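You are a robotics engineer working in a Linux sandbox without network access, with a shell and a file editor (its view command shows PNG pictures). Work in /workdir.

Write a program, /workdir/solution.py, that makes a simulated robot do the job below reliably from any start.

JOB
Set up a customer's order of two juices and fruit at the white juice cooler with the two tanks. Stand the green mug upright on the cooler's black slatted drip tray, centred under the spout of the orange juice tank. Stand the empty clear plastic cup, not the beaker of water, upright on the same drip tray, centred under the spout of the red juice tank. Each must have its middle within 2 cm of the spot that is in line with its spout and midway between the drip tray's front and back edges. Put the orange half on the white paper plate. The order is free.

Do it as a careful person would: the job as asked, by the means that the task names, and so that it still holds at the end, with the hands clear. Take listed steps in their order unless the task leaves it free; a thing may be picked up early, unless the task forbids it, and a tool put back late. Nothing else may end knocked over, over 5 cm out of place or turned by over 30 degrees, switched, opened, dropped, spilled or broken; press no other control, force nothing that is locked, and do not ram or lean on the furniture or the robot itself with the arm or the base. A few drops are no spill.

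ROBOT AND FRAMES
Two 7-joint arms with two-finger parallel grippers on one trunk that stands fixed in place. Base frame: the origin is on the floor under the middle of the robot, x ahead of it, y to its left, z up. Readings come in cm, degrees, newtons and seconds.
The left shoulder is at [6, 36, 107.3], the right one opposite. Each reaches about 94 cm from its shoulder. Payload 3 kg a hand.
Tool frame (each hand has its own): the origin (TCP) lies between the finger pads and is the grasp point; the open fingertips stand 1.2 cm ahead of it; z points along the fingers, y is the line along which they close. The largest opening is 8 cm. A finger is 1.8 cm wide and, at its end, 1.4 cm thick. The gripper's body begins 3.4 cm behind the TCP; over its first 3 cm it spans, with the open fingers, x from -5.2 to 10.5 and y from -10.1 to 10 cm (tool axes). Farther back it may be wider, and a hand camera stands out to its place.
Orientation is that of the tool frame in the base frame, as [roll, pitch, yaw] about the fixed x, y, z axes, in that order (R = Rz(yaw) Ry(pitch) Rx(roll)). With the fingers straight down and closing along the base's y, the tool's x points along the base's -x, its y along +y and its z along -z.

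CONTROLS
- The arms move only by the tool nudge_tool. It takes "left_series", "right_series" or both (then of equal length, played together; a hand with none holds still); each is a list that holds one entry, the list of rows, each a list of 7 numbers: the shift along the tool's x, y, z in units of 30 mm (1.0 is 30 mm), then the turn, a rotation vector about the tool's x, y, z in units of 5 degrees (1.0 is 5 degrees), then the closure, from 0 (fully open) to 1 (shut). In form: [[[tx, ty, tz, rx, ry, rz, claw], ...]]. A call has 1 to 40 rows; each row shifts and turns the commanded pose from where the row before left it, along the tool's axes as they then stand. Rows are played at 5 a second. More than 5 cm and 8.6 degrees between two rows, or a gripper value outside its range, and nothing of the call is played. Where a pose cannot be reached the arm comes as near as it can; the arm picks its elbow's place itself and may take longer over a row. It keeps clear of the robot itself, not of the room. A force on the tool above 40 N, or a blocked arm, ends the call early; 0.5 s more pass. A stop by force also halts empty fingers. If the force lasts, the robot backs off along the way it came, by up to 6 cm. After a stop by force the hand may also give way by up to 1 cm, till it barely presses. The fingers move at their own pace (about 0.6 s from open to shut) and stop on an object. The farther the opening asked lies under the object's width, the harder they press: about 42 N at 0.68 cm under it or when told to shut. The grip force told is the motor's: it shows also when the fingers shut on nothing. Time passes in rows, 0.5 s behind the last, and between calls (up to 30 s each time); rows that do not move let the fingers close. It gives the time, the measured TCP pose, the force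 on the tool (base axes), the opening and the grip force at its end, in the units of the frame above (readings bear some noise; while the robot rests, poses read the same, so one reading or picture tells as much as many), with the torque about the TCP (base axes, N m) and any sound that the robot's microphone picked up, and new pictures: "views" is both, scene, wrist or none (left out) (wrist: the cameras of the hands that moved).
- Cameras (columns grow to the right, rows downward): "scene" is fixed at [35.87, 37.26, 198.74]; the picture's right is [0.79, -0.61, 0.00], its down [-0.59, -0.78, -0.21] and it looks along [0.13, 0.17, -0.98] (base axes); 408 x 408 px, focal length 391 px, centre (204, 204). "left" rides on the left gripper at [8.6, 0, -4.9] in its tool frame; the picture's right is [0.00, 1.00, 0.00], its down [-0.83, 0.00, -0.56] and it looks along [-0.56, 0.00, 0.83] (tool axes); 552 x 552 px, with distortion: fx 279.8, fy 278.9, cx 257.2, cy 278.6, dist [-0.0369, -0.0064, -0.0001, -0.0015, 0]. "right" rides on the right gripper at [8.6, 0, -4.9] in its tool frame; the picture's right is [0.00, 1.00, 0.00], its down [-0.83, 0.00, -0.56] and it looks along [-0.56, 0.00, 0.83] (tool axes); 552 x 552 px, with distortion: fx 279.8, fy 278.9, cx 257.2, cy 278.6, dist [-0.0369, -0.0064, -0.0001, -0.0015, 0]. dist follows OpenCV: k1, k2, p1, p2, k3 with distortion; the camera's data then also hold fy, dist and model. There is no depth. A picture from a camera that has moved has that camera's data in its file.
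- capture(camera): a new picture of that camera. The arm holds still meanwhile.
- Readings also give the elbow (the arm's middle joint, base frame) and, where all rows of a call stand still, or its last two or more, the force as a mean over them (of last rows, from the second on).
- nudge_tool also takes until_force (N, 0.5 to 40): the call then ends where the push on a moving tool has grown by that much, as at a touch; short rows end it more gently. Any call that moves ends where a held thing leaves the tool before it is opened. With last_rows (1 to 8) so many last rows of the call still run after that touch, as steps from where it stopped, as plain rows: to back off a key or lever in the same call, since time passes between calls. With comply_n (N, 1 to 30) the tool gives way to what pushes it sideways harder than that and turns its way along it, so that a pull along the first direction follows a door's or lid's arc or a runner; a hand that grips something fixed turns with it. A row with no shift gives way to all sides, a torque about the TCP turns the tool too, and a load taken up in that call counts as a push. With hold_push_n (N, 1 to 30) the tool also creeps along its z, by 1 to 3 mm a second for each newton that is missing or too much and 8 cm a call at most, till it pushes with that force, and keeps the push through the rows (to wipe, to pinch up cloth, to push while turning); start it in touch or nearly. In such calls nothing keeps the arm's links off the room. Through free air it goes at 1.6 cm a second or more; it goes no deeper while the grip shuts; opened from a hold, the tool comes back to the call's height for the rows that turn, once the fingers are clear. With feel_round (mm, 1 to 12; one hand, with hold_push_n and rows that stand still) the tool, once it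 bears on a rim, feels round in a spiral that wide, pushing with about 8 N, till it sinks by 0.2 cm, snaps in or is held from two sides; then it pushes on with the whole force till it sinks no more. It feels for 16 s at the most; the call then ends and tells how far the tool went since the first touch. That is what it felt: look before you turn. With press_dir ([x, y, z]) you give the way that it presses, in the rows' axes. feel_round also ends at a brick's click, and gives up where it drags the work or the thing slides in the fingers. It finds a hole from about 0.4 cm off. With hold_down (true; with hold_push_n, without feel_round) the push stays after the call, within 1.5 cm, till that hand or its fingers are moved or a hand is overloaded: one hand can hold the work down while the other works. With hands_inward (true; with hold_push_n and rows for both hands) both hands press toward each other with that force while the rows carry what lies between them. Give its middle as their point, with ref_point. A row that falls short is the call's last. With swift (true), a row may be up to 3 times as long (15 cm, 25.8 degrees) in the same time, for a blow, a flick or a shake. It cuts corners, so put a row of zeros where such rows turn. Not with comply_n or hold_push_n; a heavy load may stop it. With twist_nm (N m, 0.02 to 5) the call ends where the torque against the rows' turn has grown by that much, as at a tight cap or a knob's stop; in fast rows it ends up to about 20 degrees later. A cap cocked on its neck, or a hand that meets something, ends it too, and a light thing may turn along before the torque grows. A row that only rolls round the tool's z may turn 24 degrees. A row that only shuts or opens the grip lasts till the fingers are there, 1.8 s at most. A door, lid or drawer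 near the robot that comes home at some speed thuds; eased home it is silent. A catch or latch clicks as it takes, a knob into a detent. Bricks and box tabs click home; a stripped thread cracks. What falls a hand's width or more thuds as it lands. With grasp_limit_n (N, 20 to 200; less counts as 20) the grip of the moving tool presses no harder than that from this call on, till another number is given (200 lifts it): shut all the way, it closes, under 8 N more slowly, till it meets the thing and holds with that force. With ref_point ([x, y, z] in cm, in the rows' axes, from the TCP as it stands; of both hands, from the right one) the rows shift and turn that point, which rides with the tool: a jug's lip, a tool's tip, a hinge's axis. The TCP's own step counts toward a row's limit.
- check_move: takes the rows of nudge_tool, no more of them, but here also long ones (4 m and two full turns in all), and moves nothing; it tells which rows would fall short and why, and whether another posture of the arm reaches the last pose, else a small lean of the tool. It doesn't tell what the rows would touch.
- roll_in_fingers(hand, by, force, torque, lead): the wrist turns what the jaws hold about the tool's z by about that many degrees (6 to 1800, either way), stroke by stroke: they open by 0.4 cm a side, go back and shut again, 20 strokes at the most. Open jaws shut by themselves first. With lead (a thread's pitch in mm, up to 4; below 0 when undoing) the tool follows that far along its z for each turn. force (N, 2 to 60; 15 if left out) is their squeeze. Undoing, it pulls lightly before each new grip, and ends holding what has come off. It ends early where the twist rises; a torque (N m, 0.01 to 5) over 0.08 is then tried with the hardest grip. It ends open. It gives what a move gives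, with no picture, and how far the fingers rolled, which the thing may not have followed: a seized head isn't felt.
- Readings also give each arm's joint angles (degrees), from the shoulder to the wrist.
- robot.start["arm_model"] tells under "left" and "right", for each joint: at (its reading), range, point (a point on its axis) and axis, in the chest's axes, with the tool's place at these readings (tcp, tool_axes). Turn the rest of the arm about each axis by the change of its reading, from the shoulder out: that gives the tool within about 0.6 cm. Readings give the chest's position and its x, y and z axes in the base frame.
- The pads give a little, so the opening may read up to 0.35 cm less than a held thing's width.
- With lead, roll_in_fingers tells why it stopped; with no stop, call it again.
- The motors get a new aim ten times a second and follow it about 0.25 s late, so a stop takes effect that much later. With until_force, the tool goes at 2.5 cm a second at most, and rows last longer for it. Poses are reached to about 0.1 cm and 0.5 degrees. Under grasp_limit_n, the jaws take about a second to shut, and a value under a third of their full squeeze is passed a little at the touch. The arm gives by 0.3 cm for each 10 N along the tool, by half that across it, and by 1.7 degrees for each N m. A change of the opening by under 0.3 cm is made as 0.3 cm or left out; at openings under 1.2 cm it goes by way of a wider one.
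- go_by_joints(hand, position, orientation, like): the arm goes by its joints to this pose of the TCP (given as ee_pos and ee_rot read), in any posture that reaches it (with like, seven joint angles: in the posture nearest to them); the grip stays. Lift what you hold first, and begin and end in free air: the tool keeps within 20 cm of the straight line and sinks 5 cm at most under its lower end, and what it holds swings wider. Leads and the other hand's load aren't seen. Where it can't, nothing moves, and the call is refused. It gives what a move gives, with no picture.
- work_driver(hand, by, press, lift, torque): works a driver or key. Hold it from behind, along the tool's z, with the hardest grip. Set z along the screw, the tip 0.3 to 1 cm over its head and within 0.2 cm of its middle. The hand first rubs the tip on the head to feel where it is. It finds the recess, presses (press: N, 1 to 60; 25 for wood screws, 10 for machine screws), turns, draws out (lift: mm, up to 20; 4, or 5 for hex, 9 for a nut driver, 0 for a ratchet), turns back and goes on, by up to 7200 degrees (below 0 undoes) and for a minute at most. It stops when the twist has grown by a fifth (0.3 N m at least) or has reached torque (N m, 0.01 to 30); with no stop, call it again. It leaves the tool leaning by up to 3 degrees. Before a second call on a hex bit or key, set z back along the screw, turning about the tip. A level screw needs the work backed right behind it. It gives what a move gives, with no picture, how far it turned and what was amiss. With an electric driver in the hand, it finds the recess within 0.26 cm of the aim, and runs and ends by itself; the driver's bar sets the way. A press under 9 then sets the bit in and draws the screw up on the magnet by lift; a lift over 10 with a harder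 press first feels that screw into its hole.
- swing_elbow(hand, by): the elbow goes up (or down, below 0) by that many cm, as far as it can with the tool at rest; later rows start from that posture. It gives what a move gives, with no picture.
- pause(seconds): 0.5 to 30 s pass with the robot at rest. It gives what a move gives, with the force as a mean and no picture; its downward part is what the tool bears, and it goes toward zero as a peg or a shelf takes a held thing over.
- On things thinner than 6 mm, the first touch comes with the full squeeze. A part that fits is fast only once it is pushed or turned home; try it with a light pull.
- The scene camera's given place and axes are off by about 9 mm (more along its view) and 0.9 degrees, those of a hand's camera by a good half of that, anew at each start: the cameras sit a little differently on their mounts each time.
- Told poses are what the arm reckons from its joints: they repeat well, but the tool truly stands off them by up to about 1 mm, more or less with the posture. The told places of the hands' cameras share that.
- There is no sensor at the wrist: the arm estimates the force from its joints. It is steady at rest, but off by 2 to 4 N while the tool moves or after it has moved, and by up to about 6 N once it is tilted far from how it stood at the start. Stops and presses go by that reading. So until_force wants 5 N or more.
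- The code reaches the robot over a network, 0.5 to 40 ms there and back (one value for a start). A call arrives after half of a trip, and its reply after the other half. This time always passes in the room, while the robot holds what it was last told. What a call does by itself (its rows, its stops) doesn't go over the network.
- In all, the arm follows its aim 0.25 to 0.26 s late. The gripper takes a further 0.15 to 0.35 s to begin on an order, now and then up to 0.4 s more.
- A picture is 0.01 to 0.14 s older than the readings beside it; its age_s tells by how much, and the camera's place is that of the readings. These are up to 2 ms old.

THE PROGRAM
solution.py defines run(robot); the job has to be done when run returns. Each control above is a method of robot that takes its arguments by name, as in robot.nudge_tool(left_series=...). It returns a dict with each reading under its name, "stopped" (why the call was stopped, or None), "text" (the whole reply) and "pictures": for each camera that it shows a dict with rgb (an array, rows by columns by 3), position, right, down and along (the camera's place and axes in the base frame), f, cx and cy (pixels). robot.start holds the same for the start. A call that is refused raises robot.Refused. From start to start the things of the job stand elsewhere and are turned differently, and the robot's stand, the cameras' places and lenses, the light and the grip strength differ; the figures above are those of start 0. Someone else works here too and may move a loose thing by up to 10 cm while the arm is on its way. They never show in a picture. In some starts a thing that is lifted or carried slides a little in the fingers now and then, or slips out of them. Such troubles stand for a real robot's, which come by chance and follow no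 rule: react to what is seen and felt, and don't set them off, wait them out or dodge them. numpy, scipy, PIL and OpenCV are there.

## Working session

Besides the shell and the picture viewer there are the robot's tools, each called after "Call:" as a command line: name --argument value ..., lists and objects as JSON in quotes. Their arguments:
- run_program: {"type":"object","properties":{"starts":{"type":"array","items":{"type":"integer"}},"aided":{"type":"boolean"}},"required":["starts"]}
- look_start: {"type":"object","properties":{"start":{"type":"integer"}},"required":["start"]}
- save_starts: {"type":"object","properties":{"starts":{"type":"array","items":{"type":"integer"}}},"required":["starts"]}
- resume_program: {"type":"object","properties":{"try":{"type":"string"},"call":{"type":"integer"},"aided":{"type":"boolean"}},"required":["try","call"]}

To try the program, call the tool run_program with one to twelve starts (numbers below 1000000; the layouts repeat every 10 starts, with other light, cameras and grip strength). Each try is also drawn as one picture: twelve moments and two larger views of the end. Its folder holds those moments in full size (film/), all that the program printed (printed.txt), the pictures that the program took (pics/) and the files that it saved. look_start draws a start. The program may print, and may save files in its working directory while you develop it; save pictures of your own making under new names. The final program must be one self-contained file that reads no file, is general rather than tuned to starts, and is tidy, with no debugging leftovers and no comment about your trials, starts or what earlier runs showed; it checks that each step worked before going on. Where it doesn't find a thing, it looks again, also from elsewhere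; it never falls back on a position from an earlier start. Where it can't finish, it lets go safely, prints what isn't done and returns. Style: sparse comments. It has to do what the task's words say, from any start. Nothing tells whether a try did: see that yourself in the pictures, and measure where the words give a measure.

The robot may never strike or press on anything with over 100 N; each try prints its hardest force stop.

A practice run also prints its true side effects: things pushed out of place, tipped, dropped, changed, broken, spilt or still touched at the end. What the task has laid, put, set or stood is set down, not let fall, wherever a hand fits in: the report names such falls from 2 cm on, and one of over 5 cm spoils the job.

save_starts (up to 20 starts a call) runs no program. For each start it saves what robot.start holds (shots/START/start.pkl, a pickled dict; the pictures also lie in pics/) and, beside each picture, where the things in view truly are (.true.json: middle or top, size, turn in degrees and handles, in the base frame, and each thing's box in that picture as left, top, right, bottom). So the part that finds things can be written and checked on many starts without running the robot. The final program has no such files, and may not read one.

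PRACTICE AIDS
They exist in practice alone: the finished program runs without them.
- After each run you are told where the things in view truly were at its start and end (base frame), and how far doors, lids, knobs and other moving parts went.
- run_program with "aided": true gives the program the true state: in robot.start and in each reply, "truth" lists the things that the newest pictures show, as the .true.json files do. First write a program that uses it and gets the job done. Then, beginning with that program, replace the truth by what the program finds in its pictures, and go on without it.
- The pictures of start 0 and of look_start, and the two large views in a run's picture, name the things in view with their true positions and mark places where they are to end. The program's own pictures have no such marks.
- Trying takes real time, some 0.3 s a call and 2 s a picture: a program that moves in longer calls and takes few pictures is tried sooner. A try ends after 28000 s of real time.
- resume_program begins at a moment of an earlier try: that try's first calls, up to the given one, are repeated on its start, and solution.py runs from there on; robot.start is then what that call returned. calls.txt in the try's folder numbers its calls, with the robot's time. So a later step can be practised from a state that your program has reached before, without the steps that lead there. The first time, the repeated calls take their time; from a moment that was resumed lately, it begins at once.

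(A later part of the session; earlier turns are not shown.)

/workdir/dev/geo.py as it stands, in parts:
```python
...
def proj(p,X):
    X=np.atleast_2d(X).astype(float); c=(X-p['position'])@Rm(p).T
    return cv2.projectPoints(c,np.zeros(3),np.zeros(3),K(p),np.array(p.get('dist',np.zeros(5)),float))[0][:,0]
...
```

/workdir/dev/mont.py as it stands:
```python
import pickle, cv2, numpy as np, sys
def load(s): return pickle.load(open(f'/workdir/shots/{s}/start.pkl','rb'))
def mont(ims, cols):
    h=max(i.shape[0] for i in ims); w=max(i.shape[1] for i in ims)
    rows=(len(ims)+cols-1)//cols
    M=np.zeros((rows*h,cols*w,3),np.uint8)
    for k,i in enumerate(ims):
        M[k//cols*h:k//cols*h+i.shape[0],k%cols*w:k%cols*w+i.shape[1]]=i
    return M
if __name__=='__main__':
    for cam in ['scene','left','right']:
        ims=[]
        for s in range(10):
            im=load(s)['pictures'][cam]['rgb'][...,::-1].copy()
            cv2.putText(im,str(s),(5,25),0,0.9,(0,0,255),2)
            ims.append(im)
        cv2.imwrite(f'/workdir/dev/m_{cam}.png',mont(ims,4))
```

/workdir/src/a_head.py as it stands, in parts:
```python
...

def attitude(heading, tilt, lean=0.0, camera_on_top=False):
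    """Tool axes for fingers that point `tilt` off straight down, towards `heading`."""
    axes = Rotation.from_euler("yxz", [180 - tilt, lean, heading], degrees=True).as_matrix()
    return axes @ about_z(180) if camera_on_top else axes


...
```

Call:
run_program --starts '[30,31,32,33,34,36,37,38,39]' --aided true

```text
start 30: the program ran to its end; ended at 107 s after 82 calls; force stops 0; side effects: none; picture: runs/006_start30/film.png
truly, at the start (base frame, cm): mug middle [53.8, 70.5, 84.7], turned -45.0 degrees; left juice cooler drip tray top [62.6, 45.6, 84.2], turned -45.0 degrees; clear drink cup middle [52.2, 55.2, 84.8], turned 37.0 degrees; right juice cooler drip tray top [76.7, 31.5, 84.2], turned -45.0 degrees; orange half middle [40.9, 103.0, 81.7], turned -91.0 degrees; paper plate middle [25.7, 87.3, 80.9], turned -85.0 degrees; left juice cooler paddle middle [65.4, 48.5, 103.6], turned to -0.0 degrees (shut 0.0, open 22.0); teaspoon middle [65.8, 77.1, 80.7], turned -135.0 degrees
truly, at the end (base frame, cm): mug middle [63.3, 45.7, 88.9], turned -33.0 degrees; left juice cooler drip tray top [62.6, 45.6, 84.2], turned -45.0 degrees; clear drink cup middle [76.7, 31.8, 89.0], turned 55.0 degrees; right juice cooler drip tray top [76.7, 31.5, 84.2], turned -45.0 degrees; orange half middle [40.9, 103.0, 81.7], turned -91.0 degrees; paper plate middle [25.7, 87.3, 80.9], turned -85.0 degrees; left juice cooler paddle middle [65.4, 48.5, 103.6], turned to -0.0 degrees (shut 0.0, open 22.0)
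truly, parts that move: left juice cooler paddle turns from 0 (shut) to 22 (open) degrees: -0 at the start, -0 to -0 on the way, -0 at the end; right juice cooler paddle turns from 0 (shut) to 22 (open) degrees: -0 at the start, -0 to -0 on the way, -0 at the end; kettle lid turns from 0 (shut) to 82 (open) degrees: -0 at the start, -0 to -0 on the way, -0 at the end; kettle switch turns from 0 (shut) to 14 (open) degrees: 0 at the start, 0 to 0 on the way, 0 at the end; bun steamer power switch turns from -24 (shut) to 24 (open) degrees: -24 at the start, -24 to -24 on the way, -24 at the end; bun steamer door turns from 0 (shut) to 110 (open) degrees: 0 at the start, 0 to 0 on the way, 0 at the end

start 31: the program ran to its end; ended at 134 s after 160 calls; force stops 0; side effects: none; picture: runs/006_start31/film.png
truly, at the start (base frame, cm): mug middle [57.0, 23.4, 84.7], turned -90.0 degrees; left juice cooler drip tray top [61.5, -22.0, 84.2], turned -90.0 degrees; clear drink cup middle [59.1, -0.7, 84.8], turned -81.0 degrees; right juice cooler drip tray top [61.5, -42.0, 84.2], turned -90.0 degrees; orange half middle [91.9, 34.5, 81.7], turned -134.0 degrees; paper plate middle [79.9, 15.7, 80.9], turned -12.0 degrees; left juice cooler paddle middle [65.6, -22.0, 103.6], turned to -0.0 degrees (shut 0.0, open 22.0); right juice cooler paddle middle [65.6, -42.0, 103.6], turned to -0.0 degrees (shut 0.0, open 22.0)
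truly, at the end (base frame, cm): mug middle [62.9, -22.2, 88.9], turned -81.0 degrees; left juice cooler drip tray top [61.5, -22.0, 84.2], turned -90.0 degrees; clear drink cup middle [61.7, -41.6, 89.0], turned -59.0 degrees; right juice cooler drip tray top [61.5, -42.0, 84.2], turned -90.0 degrees; orange half middle [91.9, 34.5, 81.7], turned -134.0 degrees; paper plate middle [79.9, 15.7, 80.9], turned -12.0 degrees; right juice cooler paddle middle [65.6, -42.0, 103.6], turned to -0.0 degrees (shut 0.0, open 22.0); left juice cooler paddle middle [65.6, -22.0, 103.6], turned to -0.0 degrees (shut 0.0, open 22.0)
truly, parts that move: left juice cooler paddle turns from 0 (shut) to 22 (open) degrees: -0 at the start, -0 to -0 on the way, -0 at the end; right juice cooler paddle turns from 0 (shut) to 22 (open) degrees: -0 at the start, -0 to -0 on the way, -0 at the end; kettle switch turns from 0 (shut) to 14 (open) degrees: 0 at the start, 0 to 0 on the way, 0 at the end; kettle lid turns from 0 (shut) to 82 (open) degrees: -0 at the start, -0 to -0 on the way, -0 at the end; bun steamer power switch turns from -24 (shut) to 24 (open) degrees: -24 at the start, -24 to -24 on the way, -24 at the end; bun steamer door turns from 0 (shut) to 110 (open) degrees: 0 at the start, 0 to 0 on the way, 0 at the end

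start 32: the program ran to its end; ended at 99 s after 69 calls; force stops 0; side effects: none; picture: runs/006_start32/film.png
truly, at the start (base frame, cm): mug middle [49.1, 71.9, 84.7], turned -45.0 degrees; left juice cooler drip tray top [62.6, 45.6, 84.2], turned -45.0 degrees; clear drink cup middle [49.5, 52.2, 84.8], turned 43.0 degrees; right juice cooler drip tray top [76.7, 31.5, 84.2], turned -45.0 degrees; orange half middle [42.3, 103.5, 81.7], turned 167.0 degrees; paper plate middle [18.5, 94.9, 80.9], turned 88.0 degrees; left juice cooler paddle middle [65.4, 48.5, 103.6], turned to -0.0 degrees (shut 0.0, open 22.0); right juice cooler paddle middle [79.6, 34.3, 103.6], turned to -0.0 degrees (shut 0.0, open 22.0)
truly, at the end (base frame, cm): mug middle [63.2, 45.4, 88.9], turned -41.0 degrees; left juice cooler drip tray top [62.6, 45.6, 84.2], turned -45.0 degrees; clear drink cup middle [76.7, 31.7, 89.0], turned 31.0 degrees; right juice cooler drip tray top [76.7, 31.5, 84.2], turned -45.0 degrees; orange half middle [42.3, 103.5, 81.7], turned 167.0 degrees; paper plate middle [18.5, 94.9, 80.9], turned 88.0 degrees; left juice cooler paddle middle [65.4, 48.5, 103.6], turned to -0.0 degrees (shut 0.0, open 22.0)
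truly, parts that move: left juice cooler paddle turns from 0 (shut) to 22 (open) degrees: -0 at the start, -0 to -0 on the way, -0 at the end; right juice cooler paddle turns from 0 (shut) to 22 (open) degrees: -0 at the start, -0 to -0 on the way, -0 at the end; kettle lid turns from 0 (shut) to 82 (open) degrees: -0 at the start, -0 to -0 on the way, -0 at the end; kettle switch turns from 0 (shut) to 14 (open) degrees: 0 at the start, 0 to 0 on the way, 0 at the end; bun steamer power switch turns from -24 (shut) to 24 (open) degrees: -24 at the start, -24 to -24 on the way, -24 at the end; bun steamer door turns from 0 (shut) to 110 (open) degrees: 0 at the start, 0 to 0 on the way, 0 at the end

start 33: the program ran to its end; ended at 123 s after 86 calls; force stops 0; side effects: none; picture: runs/006_start33/film.png
truly, at the start (base frame, cm): mug middle [83.6, 3.3, 84.7], turned -90.0 degrees; left juice cooler drip tray top [71.5, -17.0, 84.2], turned -90.0 degrees; clear drink cup middle [68.0, 12.1, 84.8], turned 11.0 degrees; right juice cooler drip tray top [71.5, -37.0, 84.2], turned -90.0 degrees; orange half middle [90.2, 16.2, 81.7], turned -12.0 degrees; paper plate middle [75.4, 43.8, 80.9], turned 73.0 degrees; left juice cooler paddle middle [75.6, -17.0, 103.6], turned to -0.0 degrees (shut 0.0, open 22.0); right juice cooler paddle middle [75.6, -37.0, 103.6], turned to -0.0 degrees (shut 0.0, open 22.0)
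truly, at the end (base frame, cm): mug middle [71.7, -18.2, 88.9], turned -77.0 degrees; left juice cooler drip tray top [71.5, -17.0, 84.2], turned -90.0 degrees; clear drink cup middle [71.5, -37.0, 89.0], turned -3.0 degrees; right juice cooler drip tray top [71.5, -37.0, 84.2], turned -90.0 degrees; orange half middle [90.2, 16.2, 81.7], turned -12.0 degrees; paper plate middle [75.4, 43.8, 80.9], turned 73.0 degrees
truly, parts that move: left juice cooler paddle turns from 0 (shut) to 22 (open) degrees: -0 at the start, -0 to -0 on the way, -0 at the end; right juice cooler paddle turns from 0 (shut) to 22 (open) degrees: -0 at the start, -0 to -0 on the way, -0 at the end; kettle switch turns from 0 (shut) to 14 (open) degrees: 0 at the start, 0 to 0 on the way, 0 at the end; kettle lid turns from 0 (shut) to 82 (open) degrees: -0 at the start, -0 to -0 on the way, -0 at the end; bun steamer power switch turns from -24 (shut) to 24 (open) degrees: -24 at the start, -24 to -24 on the way, -24 at the end; bun steamer door turns from 0 (shut) to 110 (open) degrees: 0 at the start, 0 to 0 on the way, 0 at the end

start 34: the program ran to its end; ended at 113 s after 73 calls; force stops 0; side effects: none; picture: runs/006_start34/film.png
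truly, at the start (base frame, cm): mug middle [67.5, -11.2, 84.7], turned -90.0 degrees; left juice cooler drip tray top [56.5, -27.0, 84.2], turned -90.0 degrees; clear drink cup middle [55.7, -10.6, 84.8], turned 88.0 degrees; right juice cooler drip tray top [56.5, -47.0, 84.2], turned -90.0 degrees; orange half middle [89.1, 18.7, 81.7], turned -17.0 degrees; paper plate middle [60.5, 14.3, 80.9], turned 173.0 degrees; left juice cooler paddle middle [60.5, -27.0, 103.6], turned to -0.0 degrees (shut 0.0, open 22.0); right juice cooler paddle middle [60.5, -47.0, 103.6], turned to -0.0 degrees (shut 0.0, open 22.0); kettle lid middle [97.1, 3.5, 101.5], turned to -0.0 degrees (shut 0.0, open 82.0); kettle switch middle [87.3, -1.7, 83.8], turned to 0.0 degrees (shut 0.0, open 14.0); teaspoon middle [81.0, -7.0, 80.7], turned -180.0 degrees; kettle middle [97.0, 0.7, 91.4], turned -90.0 degrees
truly, at the end (base frame, cm): mug middle [67.5, -11.2, 84.7], turned -90.0 degrees; left juice cooler drip tray top [56.5, -27.0, 84.2], turned -90.0 degrees; clear drink cup middle [56.6, -46.8, 89.0], turned 105.0 degrees; right juice cooler drip tray top [56.5, -47.0, 84.2], turned -90.0 degrees; orange half middle [89.1, 18.7, 81.7], turned -17.0 degrees; paper plate middle [60.5, 14.3, 80.9], turned 173.0 degrees; right juice cooler paddle middle [60.5, -47.0, 103.6], turned to -0.0 degrees (shut 0.0, open 22.0); left juice cooler paddle middle [60.5, -27.0, 103.6], turned to -0.0 degrees (shut 0.0, open 22.0)
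truly, parts that move: left juice cooler paddle turns from 0 (shut) to 22 (open) degrees: -0 at the start, -0 to -0 on the way, -0 at the end; right juice cooler paddle turns from 0 (shut) to 22 (open) degrees: -0 at the start, -0 to -0 on the way, -0 at the end; kettle lid turns from 0 (shut) to 82 (open) degrees: -0 at the start, -0 to -0 on the way, -0 at the end; kettle switch turns from 0 (shut) to 14 (open) degrees: 0 at the start, 0 to 0 on the way, 0 at the end; bun steamer power switch turns from -24 (shut) to 24 (open) degrees: -24 at the start, -24 to -24 on the way, -24 at the end; bun steamer door turns from 0 (shut) to 110 (open) degrees: 0 at the start, 0 to 0 on the way, 0 at the end

start 36: the program ran to its end; ended at 134 s after 86 calls; force stops 0; side effects: none; picture: runs/006_start36/film.png
truly, at the start (base frame, cm): mug middle [67.9, 17.1, 84.7], turned -90.0 degrees; left juice cooler drip tray top [56.5, -17.0, 84.2], turned -90.0 degrees; clear drink cup middle [64.8, 1.2, 84.8], turned -176.0 degrees; right juice cooler drip tray top [56.5, -37.0, 84.2], turned -90.0 degrees; orange half middle [83.4, 29.0, 81.7], turned -15.0 degrees; paper plate middle [60.9, 39.5, 80.9], turned 104.0 degrees; left juice cooler paddle middle [60.5, -17.0, 103.6], turned to -0.0 degrees (shut 0.0, open 22.0); right juice cooler paddle middle [60.5, -37.0, 103.6], turned to -0.0 degrees (shut 0.0, open 22.0); kettle lid middle [97.1, 13.5, 101.5], turned to -0.0 degrees (shut 0.0, open 82.0); teaspoon middle [81.0, 3.0, 80.7], turned -180.0 degrees; kettle switch middle [87.3, 8.3, 83.8], turned to 0.0 degrees (shut 0.0, open 14.0); kettle middle [97.0, 10.7, 91.4], turned -90.0 degrees
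truly, at the end (base frame, cm): mug middle [56.6, -17.3, 88.9], turned -87.0 degrees; left juice cooler drip tray top [56.5, -17.0, 84.2], turned -90.0 degrees; clear drink cup middle [56.6, -37.0, 89.0], turned -131.0 degrees; right juice cooler drip tray top [56.5, -37.0, 84.2], turned -90.0 degrees; orange half middle [83.4, 29.0, 81.7], turned -15.0 degrees; paper plate middle [60.9, 39.5, 80.9], turned 104.0 degrees; right juice cooler paddle middle [60.5, -37.0, 103.6], turned to -0.0 degrees (shut 0.0, open 22.0)
truly, parts that move: left juice cooler paddle turns from 0 (shut) to 22 (open) degrees: -0 at the start, -0 to -0 on the way, -0 at the end; right juice cooler paddle turns from 0 (shut) to 22 (open) degrees: -0 at the start, -0 to -0 on the way, -0 at the end; kettle lid turns from 0 (shut) to 82 (open) degrees: -0 at the start, -0 to -0 on the way, -0 at the end; kettle switch turns from 0 (shut) to 14 (open) degrees: 0 at the start, 0 to 0 on the way, 0 at the end; bun steamer power switch turns from -24 (shut) to 24 (open) degrees: -24 at the start, -24 to -24 on the way, -24 at the end; bun steamer door turns from 0 (shut) to 110 (open) degrees: 0 at the start, 0 to 0 on the way, 0 at the end

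start 37: the program ran to its end; ended at 113 s after 114 calls; force stops 0; side effects: none; picture: runs/006_start37/film.png
truly, at the start (base frame, cm): mug middle [42.1, 6.4, 84.7], turned -90.0 degrees; left juice cooler drip tray top [46.5, -27.0, 84.2], turned -90.0 degrees; clear drink cup middle [45.8, -11.7, 84.8], turned 173.0 degrees; right juice cooler drip tray top [46.5, -47.0, 84.2], turned -90.0 degrees; orange half middle [73.3, 24.0, 81.7], turned 27.0 degrees; paper plate middle [57.7, 41.7, 80.9], turned 98.0 degrees; left juice cooler paddle middle [50.5, -27.0, 103.6], turned to -0.0 degrees (shut 0.0, open 22.0); right juice cooler paddle middle [50.5, -47.0, 103.6], turned to -0.0 degrees (shut 0.0, open 22.0); kettle lid middle [87.1, 3.5, 101.5], turned to -0.0 degrees (shut 0.0, open 82.0); kettle switch middle [77.3, -1.7, 83.8], turned to 0.0 degrees (shut 0.0, open 14.0); water beaker middle [90.0, 32.0, 86.0], turned -90.0 degrees; pau bun middle [59.4, 56.8, 81.9]; teaspoon middle [71.0, -7.0, 80.7], turned -180.0 degrees; kettle middle [87.0, 0.7, 91.4], turned -90.0 degrees; bun steamer power switch middle [69.9, 57.0, 83.1], turned to -24.0 degrees (shut -24.0, open 24.0)
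truly, at the end (base frame, cm): mug middle [46.7, -27.7, 88.9], turned -88.0 degrees; left juice cooler drip tray top [46.5, -27.0, 84.2], turned -90.0 degrees; clear drink cup middle [46.7, -47.3, 89.0], turned -144.0 degrees; right juice cooler drip tray top [46.5, -47.0, 84.2], turned -90.0 degrees; orange half middle [73.3, 24.0, 81.7], turned 27.0 degrees; paper plate middle [57.7, 41.7, 80.9], turned 98.0 degrees; left juice cooler paddle middle [50.5, -27.0, 103.6], turned to -0.0 degrees (shut 0.0, open 22.0); right juice cooler paddle middle [50.5, -47.0, 103.6], turned to -0.0 degrees (shut 0.0, open 22.0); teaspoon middle [71.0, -7.0, 80.7], turned -180.0 degrees; kettle switch middle [77.3, -1.7, 83.8], turned to 0.0 degrees (shut 0.0, open 14.0)
truly, parts that move: left juice cooler paddle turns from 0 (shut) to 22 (open) degrees: -0 at the start, -0 to -0 on the way, -0 at the end; right juice cooler paddle turns from 0 (shut) to 22 (open) degrees: -0 at the start, -0 to -0 on the way, -0 at the end; kettle lid turns from 0 (shut) to 82 (open) degrees: -0 at the start, -0 to -0 on the way, -0 at the end; kettle switch turns from 0 (shut) to 14 (open) degrees: 0 at the start, 0 to 0 on the way, 0 at the end; bun steamer power switch turns from -24 (shut) to 24 (open) degrees: -24 at the start, -24 to -24 on the way, -24 at the end; bun steamer door turns from 0 (shut) to 110 (open) degrees: 0 at the start, 0 to 0 on the way, 0 at the end

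start 38: the program ran to its end; ended at 113 s after 77 calls; force stops 0; side effects: none; picture: runs/006_start38/film.png
truly, at the start (base frame, cm): mug middle [83.7, 14.3, 84.7], turned -90.0 degrees; left juice cooler drip tray top [71.5, -12.0, 84.2], turned -90.0 degrees; clear drink cup middle [73.4, 14.9, 84.8], turned -84.0 degrees; right juice cooler drip tray top [71.5, -32.0, 84.2], turned -90.0 degrees; orange half middle [70.1, 31.4, 81.7], turned 32.0 degrees; paper plate middle [76.1, 51.9, 80.9], turned -48.0 degrees; left juice cooler paddle middle [75.6, -12.0, 103.6], turned to -0.0 degrees (shut 0.0, open 22.0); right juice cooler paddle middle [75.6, -32.0, 103.6], turned to -0.0 degrees (shut 0.0, open 22.0)
truly, at the end (base frame, cm): mug middle [73.0, -12.0, 88.9], turned -79.0 degrees; left juice cooler drip tray top [71.5, -12.0, 84.2], turned -90.0 degrees; clear drink cup middle [72.1, -32.3, 89.0], turned -106.0 degrees; right juice cooler drip tray top [71.5, -32.0, 84.2], turned -90.0 degrees; orange half middle [70.1, 31.4, 81.7], turned 32.0 degrees; paper plate middle [76.1, 51.9, 80.9], turned -48.0 degrees
truly, parts that move: left juice cooler paddle turns from 0 (shut) to 22 (open) degrees: -0 at the start, -0 to -0 on the way, -0 at the end; right juice cooler paddle turns from 0 (shut) to 22 (open) degrees: -0 at the start, -0 to -0 on the way, -0 at the end; kettle switch turns from 0 (shut) to 14 (open) degrees: 0 at the start, 0 to 0 on the way, 0 at the end; kettle lid turns from 0 (shut) to 82 (open) degrees: -0 at the start, -0 to -0 on the way, -0 at the end; bun steamer power switch turns from -24 (shut) to 24 (open) degrees: -24 at the start, -24 to -24 on the way, -24 at the end; bun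 steamer door turns from 0 (shut) to 110 (open) degrees: 0 at the start, 0 to 0 on the way, 0 at the end

start 39: the program ran to its end; ended at 138 s after 93 calls; force stops 0; side effects: none; picture: runs/006_start39/film.png
truly, at the start (base frame, cm): mug middle [68.8, 29.1, 84.7], turned -90.0 degrees; left juice cooler drip tray top [66.5, -12.0, 84.2], turned -90.0 degrees; clear drink cup middle [68.7, 3.1, 84.8], turned 11.0 degrees; right juice cooler drip tray top [66.5, -32.0, 84.2], turned -90.0 degrees; orange half middle [90.5, 45.5, 81.7], turned -124.0 degrees; paper plate middle [75.1, 48.6, 80.9], turned -88.0 degrees; left juice cooler paddle middle [70.6, -12.0, 103.6], turned to -0.0 degrees (shut 0.0, open 22.0); right juice cooler paddle middle [70.6, -32.0, 103.6], turned to -0.0 degrees (shut 0.0, open 22.0); teaspoon middle [91.0, 8.0, 80.7], turned -180.0 degrees
truly, at the end (base frame, cm): mug middle [67.4, -12.2, 88.9], turned -86.0 degrees; left juice cooler drip tray top [66.5, -12.0, 84.2], turned -90.0 degrees; clear drink cup middle [66.7, -31.9, 89.0], turned 74.0 degrees; right juice cooler drip tray top [66.5, -32.0, 84.2], turned -90.0 degrees; orange half middle [90.5, 45.5, 81.7], turned -124.0 degrees; paper plate middle [75.1, 48.6, 80.9], turned -88.0 degrees
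truly, parts that move: left juice cooler paddle turns from 0 (shut) to 22 (open) degrees: -0 at the start, -0 to -0 on the way, -0 at the end; right juice cooler paddle turns from 0 (shut) to 22 (open) degrees: -0 at the start, -0 to -0 on the way, -0 at the end; kettle lid turns from 0 (shut) to 82 (open) degrees: -0 at the start, -0 to -0 on the way, -0 at the end; kettle switch turns from 0 (shut) to 14 (open) degrees: 0 at the start, 0 to 0 on the way, 0 at the end; bun steamer power switch turns from -24 (shut) to 24 (open) degrees: -24 at the start, -24 to -24 on the way, -24 at the end; bun steamer door turns from 0 (shut) to 110 (open) degrees: 0 at the start, 0 to 0 on the way, 0 at the end
```

```bash
cd /workdir/runs; for s in 30 31 34 37 38; do echo == $s; grep -E "plan|TROUB|true mug" 006_start$s/log.txt | sed 's/Style(tilt=//; s/camera_on_top=//; s/cost=.\..)//' | uniq -f1 | cut -c1-110 | awk 'NR<=12'; done; grep -h -E "TROUB" 006*/log.txt | cut -d' ' -f2- | sort | uniq -c; python3 - <<'E'
import pickle,glob
T={}
for f in glob.glob('006_start37/shots.pkl'):
    for s in pickle.load(open(f,'rb')): T.update(s['truth'])
import numpy as np
for k,v in T.items():
    if 'centre' in v and k not in('mug','clear drink cup','orange half','paper plate'): print(k,np.round(np.array(v['centre'])-[46.5,-37,0],1),v.get('size'))
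E
```

```text
== 30
[17/46] plan cup left 38, side=1, False,  0.0 15.0 score 7.07 of 107 ok True
[45/133] plan mug left 30, side=1, False,  15.0 15.0 score 7.87 of 80 ok True
[52/152]    true mug foot [11.38 35.7  80.  ] h -90.0 tilt 0
[57/169]    true mug foot [11.71 36.05 80.  ] h -85.0 tilt 0
[61/180] TROUBLE lost the mug: stopped in row 3 (left hand): the arm was blocked (forearm on something outside
[61/182]    true mug foot [11.57 36.75 80.  ] h -85.0 tilt 0
[61/183] plan mug left 30, side=1, False,  15.0 15.0 score 7.87 of 65 ok True
[64/192]    true mug foot [11.57 36.75 80.  ] h -85.0 tilt 0
[69/206]    true mug foot [11.84 37.07 80.  ] h -78.0 tilt 1
[76/228]    true mug foot [-1.000e-02  1.134e+01  8.590e+01] h -79.0 tilt 2
[81/244]    true mug foot [ 0.17 11.4  84.2 ] h -78.0 tilt 0
[86/258] plan orange left 0, side=0, False,  15.0 0.0 score 7.80 of 372 ok False
== 31
[27/69] plan cup right 38, side=1, False,  15.0 15.0 score 7.16 of 137 ok True
[44/116] TROUBLE the grip missed the cup
[44/120] plan cup right 38, side=1, False,  0.0 15.0 score 7.07 of 126 ok True
[70/204] plan mug left 30, side=1, False,  15.0 15.0 score 7.87 of 151 ok True
[76/216]    true mug foot [-4.5 57.3 80. ] h -90.0 tilt 0
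[82/229]    true mug foot [-4.47 57.5  80.  ] h -88.0 tilt 0
[89/255]    true mug foot [ 0.3 11.3 84.1] h -87.0 tilt 8
[94/270]    true mug foot [ 1.1  11.68 84.2 ] h -81.0 tilt 0
[110/315] plan orange left 25, side=0, True,  15.0 0.0 score 5.40 of 87 ok False
[110/316] plan orange left 25, side=0, True,  15.0 15.0 score 5.40 of 87 ok False
[110/318] plan orange left 40, side=0, True,  15.0 0.0 score 4.98 of 87 ok False
[110/319] plan orange left 40, side=0, True,  15.0 15.0 score 4.98 of 87 ok False
== 34
[28/74] plan cup right 38, side=1, False,  0.0 15.0 score 7.07 of 119 ok True
[54/158] plan mug left 30, side=-1, False,  -75.0 -45.0 score 7.58 of 102 ok False
[54/159] plan mug right 30, side=-1, False,  -75.0 -45.0 score 7.58 of 102 ok False
[54/160] plan mug left 30, side=-1, False,  -60.0 -45.0 score 7.01 of 102 ok False
[54/161] plan mug right 30, side=-1, False,  -60.0 -45.0 score 7.01 of 102 ok False
[54/163] plan mug left 38, side=-1, False,  -75.0 -45.0 score 6.96 of 102 ok False
[54/164] plan mug right 38, side=-1, False,  -75.0 -45.0 score 6.96 of 102 ok False
[54/165] plan mug left 38, side=-1, False,  -60.0 -45.0 score 6.50 of 102 ok False
[54/166] plan mug right 38, side=-1, False,  -60.0 -45.0 score 6.50 of 102 ok False
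[54/167] plan mug left 38, side=1, False,  -45.0 -15.0 score 6.27 of 102 ok False
[54/168] plan mug right 38, side=1, False,  -45.0 -15.0 score 6.27 of 102 ok False
[54/169] plan mug left 38, side=1, False,  -30.0 0.0 score 6.07 of 102 ok False
== 37
[27/71] plan cup right 30, side=-1, False,  -60.0 -15.0 score 6.11 of 111 ok True
[62/177] plan mug left 30, side=1, False,  15.0 15.0 score 7.87 of 194 ok True
[68/191]    true mug foot [-4.4 45.3 80. ] h -90.0 tilt 0
[74/205]    true mug foot [-4.27 45.5  80.  ] h -88.0 tilt 0
[80/228]    true mug foot [-7.00e-02  1.11e+01  8.63e+01] h -88.0 tilt 2
[86/247]    true mug foot [ 0.13 11.2  84.2 ] h -88.0 tilt 0
[86/275] plan orange left 0, side=0, False,  0.0 0.0 score 8.39 of 383 ok False
[86/276] plan orange left 0, side=0, False,  -15.0 -15.0 score 8.30 of 383 ok False
[86/278] plan orange left 18, side=0, False,  0.0 0.0 score 7.61 of 383 ok False
[86/279] plan orange left 18, side=0, False,  -15.0 -15.0 score 7.52 of 383 ok False
[86/280] plan orange left 25, side=0, True,  0.0 0.0 score 7.45 of 383 ok False
[86/281] plan orange left 25, side=0, True,  -15.0 -15.0 score 7.36 of 383 ok False
== 38
[24/64] plan cup right 38, side=-1, False,  0.0 -15.0 score 7.02 of 93 ok True
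[61/173] plan mug left 30, side=1, False,  15.0 15.0 score 7.87 of 83 ok True
[67/187]    true mug foot [12.2 38.2 80. ] h -90.0 tilt 0
[73/203]    true mug foot [12.3 38.6 80. ] h -87.0 tilt 1
[80/229]    true mug foot [ 0.4 11.5 85. ] h -87.0 tilt 9
[86/248]    true mug foot [ 1.14 11.87 84.2 ] h -79.0 tilt 0
[90/260] plan orange left 0, side=0, False,  0.0 0.0 score 8.30 of 388 ok False
[90/261] plan orange left 0, side=0, False,  15.0 0.0 score 8.30 of 388 ok False
[90/262] plan orange left 18, side=0, False,  0.0 0.0 score 7.97 of 388 ok False
[90/263] plan orange left 18, side=0, False,  0.0 -15.0 score 7.79 of 388 ok False
[90/266] plan orange left 25, side=0, True,  0.0 0.0 score 7.45 of 388 ok False
[90/267] plan orange left 25, side=0, True,  -15.0 -15.0 score 7.36 of 388 ok False
      1 TROUBLE lost the mug: stopped in row 3 (left hand): the arm was blocked (forearm on something outside); the commanded pose is now the measured one
      3 TROUBLE no way found to move the mug
     27 TROUBLE no way found to move the orange
      3 TROUBLE the grip missed the cup
      1 TROUBLE the grip missed the mug
left juice cooler paddle [  4.   10.  103.6] None
right juice cooler paddle [  4.  -10.  103.6] None
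kettle lid [ 40.6  40.5 101.5] None
kettle switch [30.8 35.3 83.8] None
water beaker [43.5 69.  86. ] [8.0, 7.8, 12.0]
pau bun [12.9 93.8 81.9] None
teaspoon [24.5 30.  80.7] [14.0, 2.9, 1.4]
kettle [40.5 37.7 91.4] [21.9, 15.6, 19.6]
bun steamer power switch [23.4 94.  83.1] None
sponge [  1.5 102.   81.6] None
bun steamer door [ 23.4 106.2  94.9] None
kettle base [40.5 40.8 81.1] [17.9, 17.9, 2.3]
```

```bash
cd /workdir/runs; for s in 30 31 32 33 36 37 38 39; do grep -B4 -A1 -E "TROUBLE (the grip|lost)" 006_start$s/log.txt | sed "s/^/$s /" | cut -c1-170; done; grep -h -A1 carried 006*/log.txt | grep true | cut -d' ' -f5- 
```

```text
30 [52/152]    true mug foot [11.38 35.7  80.  ] h -90.0 tilt 0
30 [57/168] gripped | [10.51 39.32 87.99] w 0.59 f 23.7 F [-2.1, -3.2, 0.1] q [-150.6, -44.4, 118.8, 129.2, 88.4, 17.3, -39.1]
30 [57/169]    true mug foot [11.71 36.05 80.  ] h -85.0 tilt 0
30 [58/174] carried stopped in row 3 (left hand): the arm was blocked (forearm on something outside); the commanded pose is now the measured one | [10.5  39.51 88.74] w 0
30 [61/180] TROUBLE lost the mug: stopped in row 3 (left hand): the arm was blocked (forearm on something outside); the commanded pose is now the measured one
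30 [61/182]    true mug foot [11.57 36.75 80.  ] h -85.0 tilt 0
31 [23/59] survey True | [ 12.25  70.94 112.95] w 8.01 f 0.1 F [-0.1, -0.3, -0.5] q [-2.2, 14.4, -2.5, 94.5, 10.6, 59.3, -39.0]
31 [27/69] plan cup right Style(tilt=38, side=1, camera_on_top=False, cost=0.8) 15.0 15.0 score 7.16 of 137 ok True
31 [34/86]    true cup foot [-2.4 31.3 80. ] h None tilt 0
31 [41/106] gripped | [-3.24 34.67 87.97] w 0.0 f 0.2 F [1.2, 3.5, 1.7] q [1.7, 32.8, 36.5, 116.0, -96.5, 30.9, 96.5]
31 [44/116] TROUBLE the grip missed the cup
31 [44/118]    true cup foot [-1.6 24.2 80. ] h None tilt 0
33 [21/57] survey True | [  5.45  75.07 107.22] w 8.01 f 0.0 F [-0.1, -0.2, 0.1] q [-27.4, 20.8, 16.8, 99.0, 22.0, 40.2, -57.0]
33 [26/69] plan cup right Style(tilt=38, side=1, camera_on_top=False, cost=0.8) 15.0 15.0 score 7.16 of 138 ok True
33 [33/87]    true cup foot [-3.5 39.1 80. ] h None tilt 0
33 [40/105] gripped | [-4.41 42.49 87.96] w 0.0 f 13.7 F [1.1, -0.3, -0.4] q [32.6, 48.8, 10.5, 82.5, -64.3, 28.5, 73.2]
33 [43/113] TROUBLE the grip missed the cup
33 [43/114]    true cup foot [ 0.9 44.8 80. ] h None tilt 0
36 [62/175] check True
36 [65/184] plan mug left Style(tilt=30, side=1, camera_on_top=False, cost=0.0) 15.0 15.0 score 7.87 of 145 ok True
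36 [71/198]    true mug foot [11.4 46.  80. ] h -90.0 tilt 0
36 [77/215] gripped | [10.47 49.55 87.9 ] w 0.0 f 27.4 F [-1.9, 0.6, -1.2] q [-3.5, 25.0, 13.4, 121.2, -70.9, 17.2, 87.9]
36 [80/226] TROUBLE the grip missed the mug
36 [80/227]    true mug foot [16.67 47.8  80.  ] h -89.0 tilt 0
39 [20/53] survey True | [  5.46  75.04 107.16] w 7.99 f 0.0 F [0.0, -1.2, -1.5] q [-21.9, 14.3, 4.3, 106.4, 31.4, 42.6, -68.2]
39 [24/63] plan cup right Style(tilt=38, side=1, camera_on_top=False, cost=0.8) -30.0 15.0 score 6.75 of 108 ok True
39 [33/83]    true cup foot [ 2.2 25.1 80. ] h None tilt 0
39 [39/101] gripped | [ 3.95 28.12 87.81] w 0.0 f 0.0 F [-0.6, -2.0, 2.4] q [19.8, 55.7, 31.4, 72.6, -71.6, 68.3, 102.2]
39 [42/109] TROUBLE the grip missed the cup
39 [42/110]    true cup foot [ 9.9 26.1 80. ] h None tilt 0
true cup foot [ 0.35 -9.76 86.4 ] h None tilt 0
true mug foot [-1.000e-02  1.134e+01  8.590e+01] h -79.0 tilt 2
true cup foot [ 0.2 -9.8 86.2] h None tilt 0
true mug foot [ 0.3 11.3 84.1] h -87.0 tilt 8
true cup foot [ 7.00e-02 -9.76e+00  8.63e+01] h None tilt 1
true mug foot [4.00e-02 1.13e+01 8.58e+01] h -87.0 tilt 2
true cup foot [ -0.1 -10.1  86.5] h None tilt 0
true mug foot [-0.13 10.65 86.3 ] h -77.0 tilt 2
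true cup foot [ 0.2 -9.9 86.3] h None tilt 0
true cup foot [ 0.1 -9.8 86.3] h None tilt 1
true mug foot [-0.1 11.4 85.9] h -87.0 tilt 2
true cup foot [  0.1 -10.3  86.5] h None tilt 1
true mug foot [-7.00e-02  1.11e+01  8.63e+01] h -88.0 tilt 2
true cup foot [  0.6 -10.3  86.1] h None tilt 4
true mug foot [ 0.4 11.5 85. ] h -87.0 tilt 9
true cup foot [ 0.2 -9.9 86.4] h None tilt 0
true mug foot [ 0.4 11.3 85.5] h -87.0 tilt 5
```

```bash
cd /workdir/dev; cat > fk.py <<'E'
import numpy as np,pickle,glob
from scipy.spatial.transform import Rotation as Rot
from mont import load
M=load(0)['arm_model']
def fk(h,q):
    m=M[h]; R=np.eye(3); t=np.array([0,0,107.3]); P=[];A=[]
    for p,a,d in zip(m['point'],m['axis'],np.radians(np.array(q)-m['at'])):
        p=np.array(p);a=np.array(a); P.append(R@p+t); A.append(R@a)
        r=Rot.from_rotvec(a/np.linalg.norm(a)*d).as_matrix(); t=t+R@(p-r@p); R=R@r
    return np.array(P),np.array(A),R@m['tcp']+t
def shots(pat='00[56]'):
    for f in sorted(glob.glob(f'/workdir/runs/{pat}_*/shots.pkl')):
        for i,s in enumerate(pickle.load(open(f,'rb'))):
            s['id']=f.split('/')[-2].replace('_start',':')+f':{i}'; yield s
U=lambda v:v/np.linalg.norm(v)
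if __name__=='__main__':
    np.set_printoptions(precision=0,suppress=True)
    out={}
    for s in shots():
        h=s['cam']
        if h=='scene' or s['tag']=='start': continue
        q=s['st'][h+'_joint angles']; P,A,T=fk(h,q); S,E,W=P[0],P[3],P[4]
        l=U(W-S); top=U(np.array([0,0,1])-l*l[2]); e=U(E-S-l*((E-S)@l)); sw=np.degrees(np.arctan2(np.cross(top,e)@l,top@e))*(1 if h=='right' else -1)
        out.setdefault(s['tag'].split()[0],[]).append(int(sw))
        if s['id'].startswith('006:30') and 'gripped mug' in s['tag']:
            o,R=s['site']; print(s['id'],'W',(W-o)@R,'E',(E-o)@R,'ax6',(A[5]@R*10),'T',(T-o)@R,q)
    for k,v in out.items(): print(k,sorted(v))
    for h in M: print(h, M[h]['axis'][5], M[h]['at'])
E
python3 fk.py; cat > film.py <<'E'
import sys,glob,cv2
from mont import mont
ims=[cv2.resize(cv2.imread(f),(500,500),interpolation=cv2.INTER_CUBIC) for f in sys.argv[1:]]
cv2.imwrite('/workdir/dev/v.png',mont(ims,3))
E
python3 - <<'E'
import sys; sys.path.insert(0,'/workdir/dev')
from fk import *
from geo import *
from mont import mont
ims=[]
for s in shots('006'):
    if s['cam']=='scene' and s['tag']=='trouble' and s['id'].split(':')[1] in('30','36') and len(ims)<2 and (not ims or s['id'].split(':')[1]=='36'):
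        p=s['pic']; im=cv2.resize(p['rgb'][...,::-1],None,fx=2,fy=2,interpolation=cv2.INTER_CUBIC)
        P,A,T=fk('left',s['st']['left_joint angles'])
        for X,c in [(P[3],(0,0,255)),(P[4],(0,255,0)),(P[4]+8*A[5],(255,0,0)),(P[6],(0,255,255)),(T,(255,0,255))]:
            u=proj(p,X)[0]*2; d=(X-p['position'])@p['along']; cv2.circle(im,(int(u[0]),int(u[1])),int(2*p['f']*5/d),c,1)
        u=proj(p,P[4])[0]*2; x,y=np.clip(u-300,0,216).astype(int); ims.append(im[y:y+600,x:x+600])
cv2.imwrite('/workdir/dev/v.png',mont(ims,2))
E
```

```text
006:30:16 W [ -4.  30. 103.] E [-33.  21. 127.] ax6 [-7.  6. -3.] T [11. 39. 88.] [-150.6, -44.4, 118.8, 129.2, 88.4, 17.3, -39.1]
006:30:20 W [ -3.  31. 103.] E [-33.  21. 127.] ax6 [-7.  6. -3.] T [11. 40. 88.] [-150.8, -45.6, 117.5, 129.1, 89.9, 19.2, -40.8]
front [-17, -16, -7, -5, -3, -2, -1, 2, 8, 49]
survey [-6, -6, -6, -5, -1, -1, -1, -1, -1, 0, 0, 0, 0, 0, 0, 0, 0, 0, 0, 0, 0, 0, 0, 0, 1, 2, 3, 4, 5, 5, 6, 6, 7, 9, 12, 13, 15, 16, 17, 18]
hover [-57, -44, -40, -38, -34, -33, -30, -30, -11, -8, -1, 1, 3, 4, 6, 7, 7, 9, 9, 9, 11, 11, 19, 24, 29]
gripped [-57, -45, -39, -38, -36, -35, -34, -27, -16, 1, 6, 6, 6, 14, 14, 15, 16, 18, 20, 21, 48]
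held [-67, -61, -56, -51, -47, -35, -35, -10, -6, -2, 6, 8, 9, 10, 11, 15, 15, 29, 35, 41]
released [-67, -60, -56, -49, -47, -35, -27, -7, -1, 1, 4, 6, 7, 8, 10, 12, 14, 28, 32, 40]
check [-70, -64, -59, -55, -54, -52, -50, -43, -40, -35, -35, -32, -26, -24, -16, -11, -7, -6, -5, 0, 0, 0, 2, 2, 3, 6, 9, 10, 11, 12, 22, 23, 23, 27, 40, 41]
trouble [-64, -64, -64, -55, -55, -55, -54, -54, -54, -39, -35, -35, -35, -27, -27, -27, -7, -7, -7, -6, -6, -6, -6, -6, -6, 5, 6, 6, 6, 8, 9, 9, 9, 16, 24]
left [-0.9199, 0.3922, -0.0003] [-57.8, -24.17, -12.56, 138.72, -5.62, 65.09, -66.88]
right [-0.608, 0.7939, -0.0006] [31.97, 18.37, 5.41, 82.84, -1.77, 78.86, 37.42]
```

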